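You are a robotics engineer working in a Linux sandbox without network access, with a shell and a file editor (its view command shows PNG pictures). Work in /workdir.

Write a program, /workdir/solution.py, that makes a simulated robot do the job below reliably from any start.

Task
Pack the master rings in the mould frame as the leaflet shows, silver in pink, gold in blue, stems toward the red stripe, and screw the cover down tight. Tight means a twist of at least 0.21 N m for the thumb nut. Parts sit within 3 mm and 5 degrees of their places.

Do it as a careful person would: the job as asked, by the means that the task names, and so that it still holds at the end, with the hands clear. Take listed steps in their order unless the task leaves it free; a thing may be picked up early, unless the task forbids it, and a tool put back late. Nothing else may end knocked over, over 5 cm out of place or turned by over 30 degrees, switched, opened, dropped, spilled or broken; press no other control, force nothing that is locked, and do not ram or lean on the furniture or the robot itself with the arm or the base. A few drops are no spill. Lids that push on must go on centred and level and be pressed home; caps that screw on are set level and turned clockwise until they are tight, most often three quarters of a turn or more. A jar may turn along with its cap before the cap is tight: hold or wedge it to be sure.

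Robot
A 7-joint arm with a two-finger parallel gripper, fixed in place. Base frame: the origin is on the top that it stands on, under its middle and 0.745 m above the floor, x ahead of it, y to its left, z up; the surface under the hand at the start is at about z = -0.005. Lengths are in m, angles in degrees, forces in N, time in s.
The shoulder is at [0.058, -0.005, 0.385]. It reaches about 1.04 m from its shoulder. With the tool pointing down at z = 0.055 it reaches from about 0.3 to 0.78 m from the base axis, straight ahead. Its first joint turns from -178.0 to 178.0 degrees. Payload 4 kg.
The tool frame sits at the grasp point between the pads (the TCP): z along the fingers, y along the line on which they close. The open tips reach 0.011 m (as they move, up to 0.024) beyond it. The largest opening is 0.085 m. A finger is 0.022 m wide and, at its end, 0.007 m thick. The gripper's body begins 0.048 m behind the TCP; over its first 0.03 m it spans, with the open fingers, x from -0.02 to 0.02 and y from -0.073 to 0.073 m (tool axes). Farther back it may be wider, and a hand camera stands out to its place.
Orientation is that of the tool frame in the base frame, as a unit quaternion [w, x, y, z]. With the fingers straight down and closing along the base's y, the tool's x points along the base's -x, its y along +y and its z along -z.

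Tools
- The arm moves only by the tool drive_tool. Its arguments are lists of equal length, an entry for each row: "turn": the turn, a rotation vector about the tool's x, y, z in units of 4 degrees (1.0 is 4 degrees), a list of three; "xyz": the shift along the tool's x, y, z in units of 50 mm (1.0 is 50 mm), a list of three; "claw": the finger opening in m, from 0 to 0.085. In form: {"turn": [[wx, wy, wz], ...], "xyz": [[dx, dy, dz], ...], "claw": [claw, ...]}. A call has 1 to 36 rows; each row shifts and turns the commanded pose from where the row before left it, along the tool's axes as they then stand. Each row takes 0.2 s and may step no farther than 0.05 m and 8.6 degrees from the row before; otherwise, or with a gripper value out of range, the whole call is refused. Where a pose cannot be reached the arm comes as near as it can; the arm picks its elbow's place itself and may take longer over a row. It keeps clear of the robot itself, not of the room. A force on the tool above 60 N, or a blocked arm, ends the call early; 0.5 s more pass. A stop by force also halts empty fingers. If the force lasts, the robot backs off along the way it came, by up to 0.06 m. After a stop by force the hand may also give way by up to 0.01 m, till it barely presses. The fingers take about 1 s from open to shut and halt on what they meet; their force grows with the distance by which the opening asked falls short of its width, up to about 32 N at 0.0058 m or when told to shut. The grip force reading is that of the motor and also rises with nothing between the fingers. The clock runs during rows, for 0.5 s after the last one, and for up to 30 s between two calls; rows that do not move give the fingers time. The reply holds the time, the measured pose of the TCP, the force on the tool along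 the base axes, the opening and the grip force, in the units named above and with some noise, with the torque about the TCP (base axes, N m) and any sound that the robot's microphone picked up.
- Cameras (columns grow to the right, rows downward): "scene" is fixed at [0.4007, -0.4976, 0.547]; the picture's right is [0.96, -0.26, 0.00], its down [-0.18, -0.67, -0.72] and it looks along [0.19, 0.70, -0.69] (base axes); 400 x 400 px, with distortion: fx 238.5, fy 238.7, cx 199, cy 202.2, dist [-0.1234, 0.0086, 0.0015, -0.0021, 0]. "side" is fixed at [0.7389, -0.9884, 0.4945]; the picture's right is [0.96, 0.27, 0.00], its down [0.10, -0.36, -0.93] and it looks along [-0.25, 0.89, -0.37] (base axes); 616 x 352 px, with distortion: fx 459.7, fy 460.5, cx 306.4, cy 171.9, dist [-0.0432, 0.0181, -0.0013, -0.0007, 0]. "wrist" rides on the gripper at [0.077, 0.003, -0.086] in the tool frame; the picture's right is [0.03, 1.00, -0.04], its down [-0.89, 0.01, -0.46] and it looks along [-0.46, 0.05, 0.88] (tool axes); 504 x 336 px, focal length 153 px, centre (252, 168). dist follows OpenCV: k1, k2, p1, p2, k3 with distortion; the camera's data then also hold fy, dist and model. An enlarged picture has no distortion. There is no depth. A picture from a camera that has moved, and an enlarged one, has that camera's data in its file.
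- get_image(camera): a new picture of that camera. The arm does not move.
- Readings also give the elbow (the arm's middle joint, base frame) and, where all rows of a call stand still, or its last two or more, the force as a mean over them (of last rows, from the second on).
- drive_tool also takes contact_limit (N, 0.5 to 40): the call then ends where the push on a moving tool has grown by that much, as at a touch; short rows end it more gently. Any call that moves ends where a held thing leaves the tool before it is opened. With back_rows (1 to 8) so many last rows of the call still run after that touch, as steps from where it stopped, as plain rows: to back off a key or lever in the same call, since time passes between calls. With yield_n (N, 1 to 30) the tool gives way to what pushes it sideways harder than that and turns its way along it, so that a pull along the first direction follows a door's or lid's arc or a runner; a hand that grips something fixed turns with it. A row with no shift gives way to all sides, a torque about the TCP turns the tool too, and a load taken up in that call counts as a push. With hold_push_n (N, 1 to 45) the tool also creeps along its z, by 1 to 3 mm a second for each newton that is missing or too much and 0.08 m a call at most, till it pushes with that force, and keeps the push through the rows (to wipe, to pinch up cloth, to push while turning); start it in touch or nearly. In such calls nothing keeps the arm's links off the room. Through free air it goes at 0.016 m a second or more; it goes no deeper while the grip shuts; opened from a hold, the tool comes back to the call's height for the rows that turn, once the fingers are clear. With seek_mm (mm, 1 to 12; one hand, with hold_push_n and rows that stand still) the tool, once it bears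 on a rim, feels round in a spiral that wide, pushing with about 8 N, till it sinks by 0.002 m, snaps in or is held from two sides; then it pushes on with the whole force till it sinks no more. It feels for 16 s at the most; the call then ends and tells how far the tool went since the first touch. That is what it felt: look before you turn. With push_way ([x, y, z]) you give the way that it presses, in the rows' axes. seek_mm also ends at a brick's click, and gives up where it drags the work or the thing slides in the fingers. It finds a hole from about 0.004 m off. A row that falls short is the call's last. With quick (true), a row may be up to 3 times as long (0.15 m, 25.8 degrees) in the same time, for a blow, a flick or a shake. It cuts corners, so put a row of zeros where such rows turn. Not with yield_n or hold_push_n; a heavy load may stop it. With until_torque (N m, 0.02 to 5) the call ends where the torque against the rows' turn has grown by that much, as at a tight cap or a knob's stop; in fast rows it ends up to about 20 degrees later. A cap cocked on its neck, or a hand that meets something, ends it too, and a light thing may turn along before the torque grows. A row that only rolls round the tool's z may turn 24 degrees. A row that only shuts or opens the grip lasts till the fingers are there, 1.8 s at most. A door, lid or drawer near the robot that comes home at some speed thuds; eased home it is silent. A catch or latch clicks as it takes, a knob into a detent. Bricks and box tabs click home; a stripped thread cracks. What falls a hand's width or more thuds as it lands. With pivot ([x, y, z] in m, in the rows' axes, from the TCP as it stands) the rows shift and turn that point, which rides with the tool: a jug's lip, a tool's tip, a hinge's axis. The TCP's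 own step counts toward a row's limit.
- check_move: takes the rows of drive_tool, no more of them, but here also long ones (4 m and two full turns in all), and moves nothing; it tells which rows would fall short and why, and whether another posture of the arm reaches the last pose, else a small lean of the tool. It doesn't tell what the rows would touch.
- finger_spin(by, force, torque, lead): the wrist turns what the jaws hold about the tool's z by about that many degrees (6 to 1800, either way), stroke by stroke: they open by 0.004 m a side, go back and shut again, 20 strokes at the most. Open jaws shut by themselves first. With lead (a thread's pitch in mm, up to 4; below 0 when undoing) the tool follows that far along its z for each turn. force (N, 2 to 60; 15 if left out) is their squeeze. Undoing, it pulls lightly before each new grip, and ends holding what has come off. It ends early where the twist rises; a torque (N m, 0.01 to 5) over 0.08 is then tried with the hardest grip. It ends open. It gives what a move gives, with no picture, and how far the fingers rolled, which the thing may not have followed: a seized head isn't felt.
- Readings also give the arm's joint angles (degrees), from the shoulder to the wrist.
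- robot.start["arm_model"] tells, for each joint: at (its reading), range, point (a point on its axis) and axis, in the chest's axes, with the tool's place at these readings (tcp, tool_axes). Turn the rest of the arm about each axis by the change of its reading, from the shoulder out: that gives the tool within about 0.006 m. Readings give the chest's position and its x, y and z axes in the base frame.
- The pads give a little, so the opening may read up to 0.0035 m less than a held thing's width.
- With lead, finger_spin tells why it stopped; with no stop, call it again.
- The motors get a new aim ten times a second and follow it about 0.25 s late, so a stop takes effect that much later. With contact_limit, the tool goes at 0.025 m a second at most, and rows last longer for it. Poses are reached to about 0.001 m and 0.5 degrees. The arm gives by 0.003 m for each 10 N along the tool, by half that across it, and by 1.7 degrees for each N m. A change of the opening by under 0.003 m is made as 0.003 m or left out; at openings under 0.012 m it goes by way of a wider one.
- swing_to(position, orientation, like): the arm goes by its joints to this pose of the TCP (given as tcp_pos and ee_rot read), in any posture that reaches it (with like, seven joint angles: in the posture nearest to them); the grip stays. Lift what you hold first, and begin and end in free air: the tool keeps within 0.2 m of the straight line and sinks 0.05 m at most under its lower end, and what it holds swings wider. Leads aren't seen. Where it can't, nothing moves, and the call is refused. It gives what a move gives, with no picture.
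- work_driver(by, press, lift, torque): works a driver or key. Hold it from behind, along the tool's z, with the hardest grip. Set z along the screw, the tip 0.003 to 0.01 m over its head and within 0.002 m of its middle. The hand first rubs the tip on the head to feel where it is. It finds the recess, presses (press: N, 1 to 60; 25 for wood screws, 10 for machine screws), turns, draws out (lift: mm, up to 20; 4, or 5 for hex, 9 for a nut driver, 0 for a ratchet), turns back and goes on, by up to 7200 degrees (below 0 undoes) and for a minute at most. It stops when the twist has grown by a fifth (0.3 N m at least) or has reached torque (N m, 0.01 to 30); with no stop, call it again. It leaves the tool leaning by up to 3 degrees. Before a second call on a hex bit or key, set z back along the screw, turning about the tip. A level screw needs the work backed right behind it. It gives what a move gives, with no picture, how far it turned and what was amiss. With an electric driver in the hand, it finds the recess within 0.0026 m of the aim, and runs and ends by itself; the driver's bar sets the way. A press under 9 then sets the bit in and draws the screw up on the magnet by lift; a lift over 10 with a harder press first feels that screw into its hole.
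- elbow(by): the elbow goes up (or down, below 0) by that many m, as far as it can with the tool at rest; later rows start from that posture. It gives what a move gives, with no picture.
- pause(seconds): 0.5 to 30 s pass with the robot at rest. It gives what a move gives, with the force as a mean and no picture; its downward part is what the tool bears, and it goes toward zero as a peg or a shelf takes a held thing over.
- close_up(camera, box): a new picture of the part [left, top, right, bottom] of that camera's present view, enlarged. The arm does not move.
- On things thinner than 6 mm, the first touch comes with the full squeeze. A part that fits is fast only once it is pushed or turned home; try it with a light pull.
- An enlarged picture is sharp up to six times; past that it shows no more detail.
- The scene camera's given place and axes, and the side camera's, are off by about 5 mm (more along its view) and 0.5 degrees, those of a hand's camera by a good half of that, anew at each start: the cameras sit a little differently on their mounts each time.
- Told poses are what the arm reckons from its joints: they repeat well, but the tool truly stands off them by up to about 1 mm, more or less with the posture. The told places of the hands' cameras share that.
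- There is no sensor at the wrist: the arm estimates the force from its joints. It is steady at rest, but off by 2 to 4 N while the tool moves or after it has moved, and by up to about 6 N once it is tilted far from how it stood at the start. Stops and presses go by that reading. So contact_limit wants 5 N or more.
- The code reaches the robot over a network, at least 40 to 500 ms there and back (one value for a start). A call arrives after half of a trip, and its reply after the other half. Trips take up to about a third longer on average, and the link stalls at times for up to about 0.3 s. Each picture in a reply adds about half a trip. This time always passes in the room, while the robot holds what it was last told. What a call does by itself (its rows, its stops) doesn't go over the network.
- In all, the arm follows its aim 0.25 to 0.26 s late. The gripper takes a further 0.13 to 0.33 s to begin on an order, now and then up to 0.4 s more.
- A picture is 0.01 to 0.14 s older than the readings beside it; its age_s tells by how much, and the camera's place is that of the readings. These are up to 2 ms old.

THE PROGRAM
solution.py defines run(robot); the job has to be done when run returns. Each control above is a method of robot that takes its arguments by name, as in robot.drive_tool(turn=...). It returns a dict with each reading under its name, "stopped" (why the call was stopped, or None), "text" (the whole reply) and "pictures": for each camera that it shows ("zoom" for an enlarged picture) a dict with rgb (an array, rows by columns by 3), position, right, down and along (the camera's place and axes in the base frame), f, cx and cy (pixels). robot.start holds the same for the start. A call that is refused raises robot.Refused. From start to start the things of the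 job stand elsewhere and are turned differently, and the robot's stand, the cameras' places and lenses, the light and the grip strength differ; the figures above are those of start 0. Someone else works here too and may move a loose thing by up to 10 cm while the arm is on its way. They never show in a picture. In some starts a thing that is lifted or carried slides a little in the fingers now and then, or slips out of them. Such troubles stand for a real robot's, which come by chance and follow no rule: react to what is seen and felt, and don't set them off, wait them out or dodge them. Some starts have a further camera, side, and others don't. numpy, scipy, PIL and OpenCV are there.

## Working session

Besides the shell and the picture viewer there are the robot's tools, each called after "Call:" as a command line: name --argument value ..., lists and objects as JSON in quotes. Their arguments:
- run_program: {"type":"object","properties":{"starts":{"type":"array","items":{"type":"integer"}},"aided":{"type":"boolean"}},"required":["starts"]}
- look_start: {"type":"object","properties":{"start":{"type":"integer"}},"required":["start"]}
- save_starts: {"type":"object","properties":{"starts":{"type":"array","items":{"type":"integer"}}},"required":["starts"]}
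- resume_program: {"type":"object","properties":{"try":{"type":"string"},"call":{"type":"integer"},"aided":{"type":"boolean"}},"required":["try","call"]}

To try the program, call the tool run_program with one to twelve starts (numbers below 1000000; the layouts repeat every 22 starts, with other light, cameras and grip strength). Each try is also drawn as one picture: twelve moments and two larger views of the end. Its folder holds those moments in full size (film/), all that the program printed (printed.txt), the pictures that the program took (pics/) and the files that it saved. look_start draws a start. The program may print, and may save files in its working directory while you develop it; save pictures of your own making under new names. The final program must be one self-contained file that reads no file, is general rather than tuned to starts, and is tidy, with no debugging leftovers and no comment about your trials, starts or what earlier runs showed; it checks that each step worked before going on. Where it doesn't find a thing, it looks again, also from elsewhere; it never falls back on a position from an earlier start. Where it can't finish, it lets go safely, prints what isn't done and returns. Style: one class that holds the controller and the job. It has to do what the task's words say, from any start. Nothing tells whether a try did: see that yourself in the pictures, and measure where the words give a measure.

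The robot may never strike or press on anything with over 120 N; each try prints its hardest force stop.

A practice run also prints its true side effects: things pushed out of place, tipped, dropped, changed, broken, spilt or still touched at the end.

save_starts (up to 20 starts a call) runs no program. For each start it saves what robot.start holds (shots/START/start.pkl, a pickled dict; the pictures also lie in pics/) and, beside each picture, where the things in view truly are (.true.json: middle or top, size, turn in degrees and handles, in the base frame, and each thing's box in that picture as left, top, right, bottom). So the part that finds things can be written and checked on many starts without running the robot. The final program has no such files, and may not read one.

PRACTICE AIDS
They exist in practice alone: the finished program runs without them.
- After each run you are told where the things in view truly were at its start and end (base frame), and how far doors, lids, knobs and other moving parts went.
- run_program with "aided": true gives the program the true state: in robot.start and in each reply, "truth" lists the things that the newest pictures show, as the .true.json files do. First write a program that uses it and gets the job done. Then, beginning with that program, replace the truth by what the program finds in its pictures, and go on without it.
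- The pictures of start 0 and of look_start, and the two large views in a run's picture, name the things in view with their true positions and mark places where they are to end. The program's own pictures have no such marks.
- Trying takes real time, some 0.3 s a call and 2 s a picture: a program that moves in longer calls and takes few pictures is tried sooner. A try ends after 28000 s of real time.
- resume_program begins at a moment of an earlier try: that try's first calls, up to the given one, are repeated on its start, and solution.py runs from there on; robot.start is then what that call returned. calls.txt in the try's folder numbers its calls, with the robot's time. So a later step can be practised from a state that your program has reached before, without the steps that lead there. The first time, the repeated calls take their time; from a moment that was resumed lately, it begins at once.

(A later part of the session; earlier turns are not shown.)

Call:
run_program --starts '[44,45,50,51,53,55]' --aided true

```text
start 44: the program ran to its end; ended at 3077 s after 2027 calls; force stops 4, the hardest at 65 N; side effects: none; picture: runs/022_start44/film.png
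truly, at the start (base frame, m): mould clamp base middle [0.333, -0.129, 0.021], turned 57.0 degrees; double mould frame middle [0.199, 0.033, 0.004], turned -42.0 degrees; cover plate middle [0.525, -0.29, 0.007], turned 144.0 degrees; guide pin middle [0.578, -0.128, 0.017], turned 161.0 degrees; rubber bed middle [0.401, 0.32, 0.0], turned 49.0 degrees; master ring middle [0.486, 0.031, 0.019], turned -97.0 degrees; rubber pad middle [0.367, 0.132, 0.01], turned -42.0 degrees; guide pin middle [0.591, -0.163, 0.017], turned 65.0 degrees; rubber bed middle [0.262, 0.193, 0.0], turned -40.0 degrees; master ring middle [0.486, 0.091, 0.019], turned -91.0 degrees; rubber pad middle [0.862, -0.219, 0.01], turned -15.0 degrees; thumb nut middle [0.531, -0.06, 0.002], turned 24.0 degrees; thumb nut middle [0.715, -0.237, 0.002], turned 33.0 degrees; pin block middle [0.6, -0.185, 0.002], turned -69.0 degrees
truly, at the end (base frame, m): mould clamp base middle [0.332, -0.13, 0.021], turned 57.0 degrees; double mould frame middle [0.332, -0.13, 0.017], turned -123.0 degrees; cover plate middle [0.332, -0.129, 0.038], turned -123.0 degrees; guide pin middle [0.302, -0.111, 0.019], turned 27.0 degrees; rubber bed middle [0.316, -0.156, 0.013], turned 57.0 degrees; master ring middle [0.318, -0.157, 0.016], turned -123.0 degrees; rubber pad middle [0.315, -0.155, 0.022], turned -123.0 degrees; guide pin middle [0.361, -0.149, 0.019], turned 27.0 degrees; rubber bed middle [0.348, -0.105, 0.013], turned 57.0 degrees; master ring middle [0.35, -0.107, 0.016], turned 56.0 degrees; rubber pad middle [0.349, -0.105, 0.022], turned -123.0 degrees; thumb nut middle [0.371, -0.069, 0.037], turned 62.0 degrees; thumb nut middle [0.292, -0.191, 0.037], turned 53.0 degrees; pin block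 middle [0.6, -0.185, 0.002], turned -69.0 degrees
The mould is packed, and both nuts are tight.
real 3328 cpu 182 MB 519

start 45: the program ran to its end; ended at 2176 s after 1211 calls; force stops 0; side effects: none; picture: runs/022_start45/film.png
truly, at the start (base frame, m): mould clamp base middle [0.338, -0.101, 0.02], turned -139.0 degrees; double mould frame middle [0.372, -0.375, 0.001], turned 63.0 degrees; cover plate middle [0.227, 0.071, 0.005], turned 135.0 degrees; guide pin middle [0.463, -0.169, 0.016], turned 96.0 degrees; rubber bed middle [0.28, 0.302, -0.002], turned 48.0 degrees; master ring middle [0.444, 0.034, 0.014], turned -70.0 degrees; rubber pad middle [0.333, 0.227, 0.007], turned -74.0 degrees; guide pin middle [0.487, -0.201, 0.016], turned -113.0 degrees; rubber bed middle [0.423, 0.124, -0.002], turned 141.0 degrees; master ring middle [0.463, -0.022, 0.014], turned -71.0 degrees; rubber pad middle [0.693, -0.317, 0.007], turned -76.0 degrees; thumb nut middle [0.588, -0.031, -0.001], turned 69.0 degrees; thumb nut middle [0.668, -0.114, -0.001], turned -35.0 degrees; leaflet middle [0.602, 0.178, 0.12], turned -46.0 degrees; ring rest middle [0.467, 0.012, 0.003], turned -71.0 degrees; pin block middle [0.502, -0.221, 0.0], turned -53.0 degrees
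truly, at the end (base frame, m): mould clamp base middle [0.338, -0.101, 0.02], turned -139.0 degrees; double mould frame middle [0.339, -0.101, 0.015], turned 41.0 degrees; cover plate middle [0.349, -0.421, 0.005], turned 60.0 degrees; guide pin middle [0.363, -0.129, 0.018], turned 70.0 degrees; rubber bed middle [0.363, -0.079, 0.012], turned -139.0 degrees; master ring middle [0.362, -0.078, 0.014], turned -139.0 degrees; rubber pad middle [0.363, -0.079, 0.021], turned -139.0 degrees; guide pin middle [0.313, -0.072, 0.018], turned -20.0 degrees; rubber bed middle [0.314, -0.122, 0.012], turned -139.0 degrees; master ring middle [0.313, -0.12, 0.014], turned -140.0 degrees; rubber pad middle [0.316, -0.123, 0.025], turned 41.0 degrees; thumb nut middle [0.588, -0.031, -0.001], turned 69.0 degrees; thumb nut middle [0.668, -0.114, -0.001], turned -35.0 degrees; pin block middle [0.501, -0.221, 0.0], turned -53.0 degrees; wooden block middle [0.692, -0.317, -0.002], turned -75.0 degrees
Stopped: the base is not where it was. Not in place: cover, nut, nut.
real 1817 cpu 197 MB 519

start 50: the program ran to its end; ended at 2837 s after 1848 calls; force stops 0; side effects: none; picture: runs/022_start50/film.png
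truly, at the start (base frame, m): mould clamp base middle [0.39, -0.104, 0.024], turned -152.0 degrees; double mould frame middle [0.293, 0.023, 0.006], turned -140.0 degrees; cover plate middle [0.536, -0.342, 0.01], turned -118.0 degrees; guide pin middle [0.504, 0.047, 0.02], turned 137.0 degrees; rubber bed middle [0.47, 0.434, 0.003], turned -102.0 degrees; master ring middle [0.59, -0.184, 0.019], turned 153.0 degrees; rubber pad middle [0.297, 0.218, 0.013], turned -50.0 degrees; guide pin middle [0.477, 0.073, 0.02], turned 47.0 degrees; rubber bed middle [0.3, 0.402, 0.003], turned -163.0 degrees; master ring middle [0.647, -0.213, 0.019], turned 153.0 degrees; rubber pad middle [0.777, -0.126, 0.013], turned -21.0 degrees; thumb nut middle [0.837, -0.217, 0.004], turned -86.0 degrees; thumb nut middle [0.774, -0.071, 0.004], turned 70.0 degrees; leaflet middle [0.639, 0.17, 0.133], turned -49.0 degrees; pin block middle [0.461, 0.089, 0.005], turned 136.0 degrees; ring rest middle [0.612, -0.211, 0.009], turned 153.0 degrees
truly, at the end (base frame, m): mould clamp base middle [0.39, -0.103, 0.024], turned -153.0 degrees; double mould frame middle [0.391, -0.104, 0.019], turned 28.0 degrees; cover plate middle [0.391, -0.104, 0.041], turned -153.0 degrees; guide pin middle [0.407, -0.135, 0.022], turned 57.0 degrees; rubber bed middle [0.417, -0.089, 0.016], turned -153.0 degrees; master ring middle [0.416, -0.087, 0.018], turned -151.0 degrees; rubber pad middle [0.418, -0.09, 0.025], turned -152.0 degrees; guide pin middle [0.374, -0.072, 0.022], turned -63.0 degrees; rubber bed middle [0.364, -0.118, 0.016], turned -152.0 degrees; master ring middle [0.362, -0.117, 0.018], turned -152.0 degrees; rubber pad middle [0.364, -0.118, 0.025], turned 28.0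 degrees; thumb nut middle [0.455, -0.07, 0.04], turned -165.0 degrees; thumb nut middle [0.325, -0.137, 0.04], turned 70.0 degrees; ring rest middle [0.612, -0.211, 0.009], turned 153.0 degrees; pin block middle [0.46, 0.089, 0.005], turned 135.0 degrees; leaflet middle [0.639, 0.17, 0.133], turned -49.0 degrees
The mould is packed, and both nuts are tight.
real 3296 cpu 202 MB 519

start 51: the program ran to its end; ended at 1926 s after 1072 calls; force stops 0; side effects: none; picture: runs/022_start51/film.png
truly, at the start (base frame, m): mould clamp base middle [0.427, 0.146, 0.02], turned -100.0 degrees; double mould frame middle [0.239, 0.135, 0.003], turned 1.0 degrees; cover plate middle [0.656, 0.11, 0.006], turned -19.0 degrees; guide pin middle [0.601, 0.242, 0.016], turned 153.0 degrees; rubber bed middle [0.034, 0.448, -0.001], turned 88.0 degrees; master ring middle [0.417, 0.374, 0.017], turned 5.0 degrees; rubber pad middle [0.062, 0.302, 0.009], turned -3.0 degrees; guide pin middle [0.639, 0.248, 0.016], turned 175.0 degrees; rubber bed middle [0.134, 0.393, -0.001], turned -95.0 degrees; master ring middle [0.355, 0.371, 0.017], turned -4.0 degrees; rubber pad middle [0.729, 0.42, 0.009], turned 10.0 degrees; thumb nut middle [0.816, 0.234, 0.001], turned 92.0 degrees; thumb nut middle [0.536, 0.334, 0.001], turned -88.0 degrees; pin block middle [0.662, 0.252, 0.001], turned 9.0 degrees; ring rest middle [0.386, 0.386, 0.006], turned 5.0 degrees; leaflet middle [0.429, 0.536, 0.133], turned 4.0 degrees
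truly, at the end (base frame, m): mould clamp base middle [0.427, 0.146, 0.02], turned -100.0 degrees; double mould frame middle [0.427, 0.146, 0.016], turned 80.0 degrees; cover plate middle [0.427, 0.145, 0.038], turned 80.0 degrees; guide pin middle [0.462, 0.139, 0.018], turned 170.0 degrees; rubber bed middle [0.433, 0.177, 0.013], turned -100.0 degrees; master ring middle [0.431, 0.177, 0.015], turned -99.0 degrees; rubber pad middle [0.433, 0.176, 0.021], turned -100.0 degrees; guide pin middle [0.392, 0.152, 0.018], turned -160.0 degrees; rubber bed middle [0.422, 0.116, 0.013], turned -100.0 degrees; master ring middle [0.419, 0.117, 0.015], turned -100.0 degrees; rubber pad middle [0.422, 0.116, 0.021], turned -100.0 degrees; thumb nut middle [0.44, 0.219, 0.037], turned 153.0 degrees; thumb nut middle [0.414, 0.074, 0.037], turned -57.0 degrees; pin block middle [0.662, 0.252, 0.001], turned 9.0 degrees; ring rest middle [0.386, 0.386, 0.006], turned 5.0 degrees; wooden block middle [0.728, 0.421, 0.0], turned 8.0 degrees
The mould is packed, and both nuts are tight.
real 2133 cpu 142 MB 519

start 53: the program ran to its end; ended at 1371 s after 890 calls; force stops 0; side effects: none; picture: runs/022_start53/film.png
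truly, at the start (base frame, m): mould clamp base middle [0.502, -0.166, 0.024], turned -29.0 degrees; double mould frame middle [0.3, 0.016, 0.005], turned -13.0 degrees; cover plate middle [0.564, -0.397, 0.009], turned -14.0 degrees; guide pin middle [0.654, -0.253, 0.02], turned 80.0 degrees; rubber bed middle [0.522, 0.276, 0.002], turned -160.0 degrees; master ring middle [0.646, -0.112, 0.019], turned -45.0 degrees; rubber pad middle [0.449, 0.204, 0.011], turned -81.0 degrees; guide pin middle [0.687, -0.277, 0.02], turned 56.0 degrees; rubber bed middle [0.375, -0.291, 0.002], turned 14.0 degrees; master ring middle [0.689, -0.154, 0.019], turned -45.0 degrees; rubber pad middle [0.861, -0.32, 0.011], turned -38.0 degrees; thumb nut middle [0.792, -0.246, 0.003], turned -21.0 degrees; thumb nut middle [0.802, -0.42, 0.003], turned -45.0 degrees; pin block middle [0.707, -0.292, 0.004], turned -36.0 degrees; ring rest middle [0.678, -0.123, 0.008], turned -45.0 degrees
truly, at the end (base frame, m): mould clamp base middle [0.502, -0.166, 0.024], turned -29.0 degrees; double mould frame middle [0.503, -0.166, 0.019], turned 151.0 degrees; cover plate middle [0.564, -0.397, 0.009], turned -14.0 degrees; guide pin middle [0.521, -0.133, 0.022], turned 62.0 degrees; rubber bed middle [0.475, -0.15, 0.016], turned -29.0 degrees; master ring middle [0.481, -0.153, 0.025], turned -30.0 degrees; rubber pad middle [0.449, 0.2, 0.011], turned -81.0 degrees; guide pin middle [0.484, -0.199, 0.022], turned 31.0 degrees; rubber bed middle [0.531, -0.181, 0.016], turned -29.0 degrees; master ring middle [0.689, -0.154, 0.019], turned -45.0 degrees; rubber pad middle [0.861, -0.32, 0.011], turned -38.0 degrees; thumb nut middle [0.792, -0.246, 0.003], turned -21.0 degrees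; thumb nut middle [0.802, -0.42, 0.003], turned -45.0 degrees; ring rest middle [0.678, -0.123, 0.008], turned -45.0 degrees; pin block middle [0.706, -0.291, 0.004], turned -36.0 degrees; leaflet middle [0.738, 0.068, 0.129], turned -45.0 degrees
Stopped: the fingers do not get round the ring. Not in place: silver ring, gold ring, pink pad, blue pad, cover, nut, nut.
real 1206 cpu 201 MB 519

start 55: the program ran to its end; ended at 1709 s after 1051 calls; force stops 0; side effects: none; picture: runs/022_start55/film.png
truly, at the start (base frame, m): mould clamp base middle [0.491, 0.157, 0.022], turned -17.0 degrees; double mould frame middle [0.263, 0.15, 0.004], turned -6.0 degrees; cover plate middle [0.523, -0.019, 0.008], turned -25.0 degrees; guide pin middle [0.649, 0.252, 0.018], turned -174.0 degrees; rubber bed middle [0.14, 0.451, 0.001], turned -124.0 degrees; master ring middle [0.429, 0.286, 0.017], turned -5.0 degrees; rubber pad middle [0.202, 0.267, 0.011], turned 19.0 degrees; guide pin middle [0.684, 0.263, 0.018], turned -42.0 degrees; rubber bed middle [0.024, 0.366, 0.001], turned -174.0 degrees; master ring middle [0.488, 0.272, 0.017], turned -12.0 degrees; rubber pad middle [0.735, 0.135, 0.011], turned 12.0 degrees; thumb nut middle [0.481, 0.355, 0.003], turned -177.0 degrees; thumb nut middle [0.712, 0.263, 0.018], turned -162.0 degrees; ring rest middle [0.461, 0.293, 0.007], turned -12.0 degrees; leaflet middle [0.478, 0.48, 0.125], turned -2.0 degrees; wooden block middle [0.202, 0.267, 0.002], turned 19.0 degrees
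truly, at the end (base frame, m): mould clamp base middle [0.491, 0.157, 0.022], turned -17.0 degrees; double mould frame middle [0.491, 0.158, 0.017], turned 163.0 degrees; cover plate middle [0.492, 0.158, 0.039], turned 163.0 degrees; guide pin middle [0.501, 0.192, 0.02], turned -141.0 degrees; rubber bed middle [0.462, 0.167, 0.014], turned -16.0 degrees; master ring middle [0.46, 0.165, 0.017], turned -17.0 degrees; rubber pad middle [0.462, 0.167, 0.023], turned -16.0 degrees; guide pin middle [0.481, 0.124, 0.02], turned -24.0 degrees; rubber bed middle [0.52, 0.15, 0.014], turned -17.0 degrees; master ring middle [0.52, 0.148, 0.017], turned -16.0 degrees; rubber pad middle [0.52, 0.15, 0.023], turned -17.0 degrees; thumb nut middle [0.561, 0.137, 0.038], turned 149.0 degrees; thumb nut middle [0.422, 0.178, 0.038], turned 91.0 degrees; ring rest middle [0.461, 0.292, 0.007], turned -12.0 degrees; pin block middle [0.706, 0.271, 0.003], turned 18.0 degrees; wooden block middle [0.735, 0.135, 0.002], turned 12.0 degrees
The mould is packed, and both nuts are tight.
real 2079 cpu 142 MB 519
```

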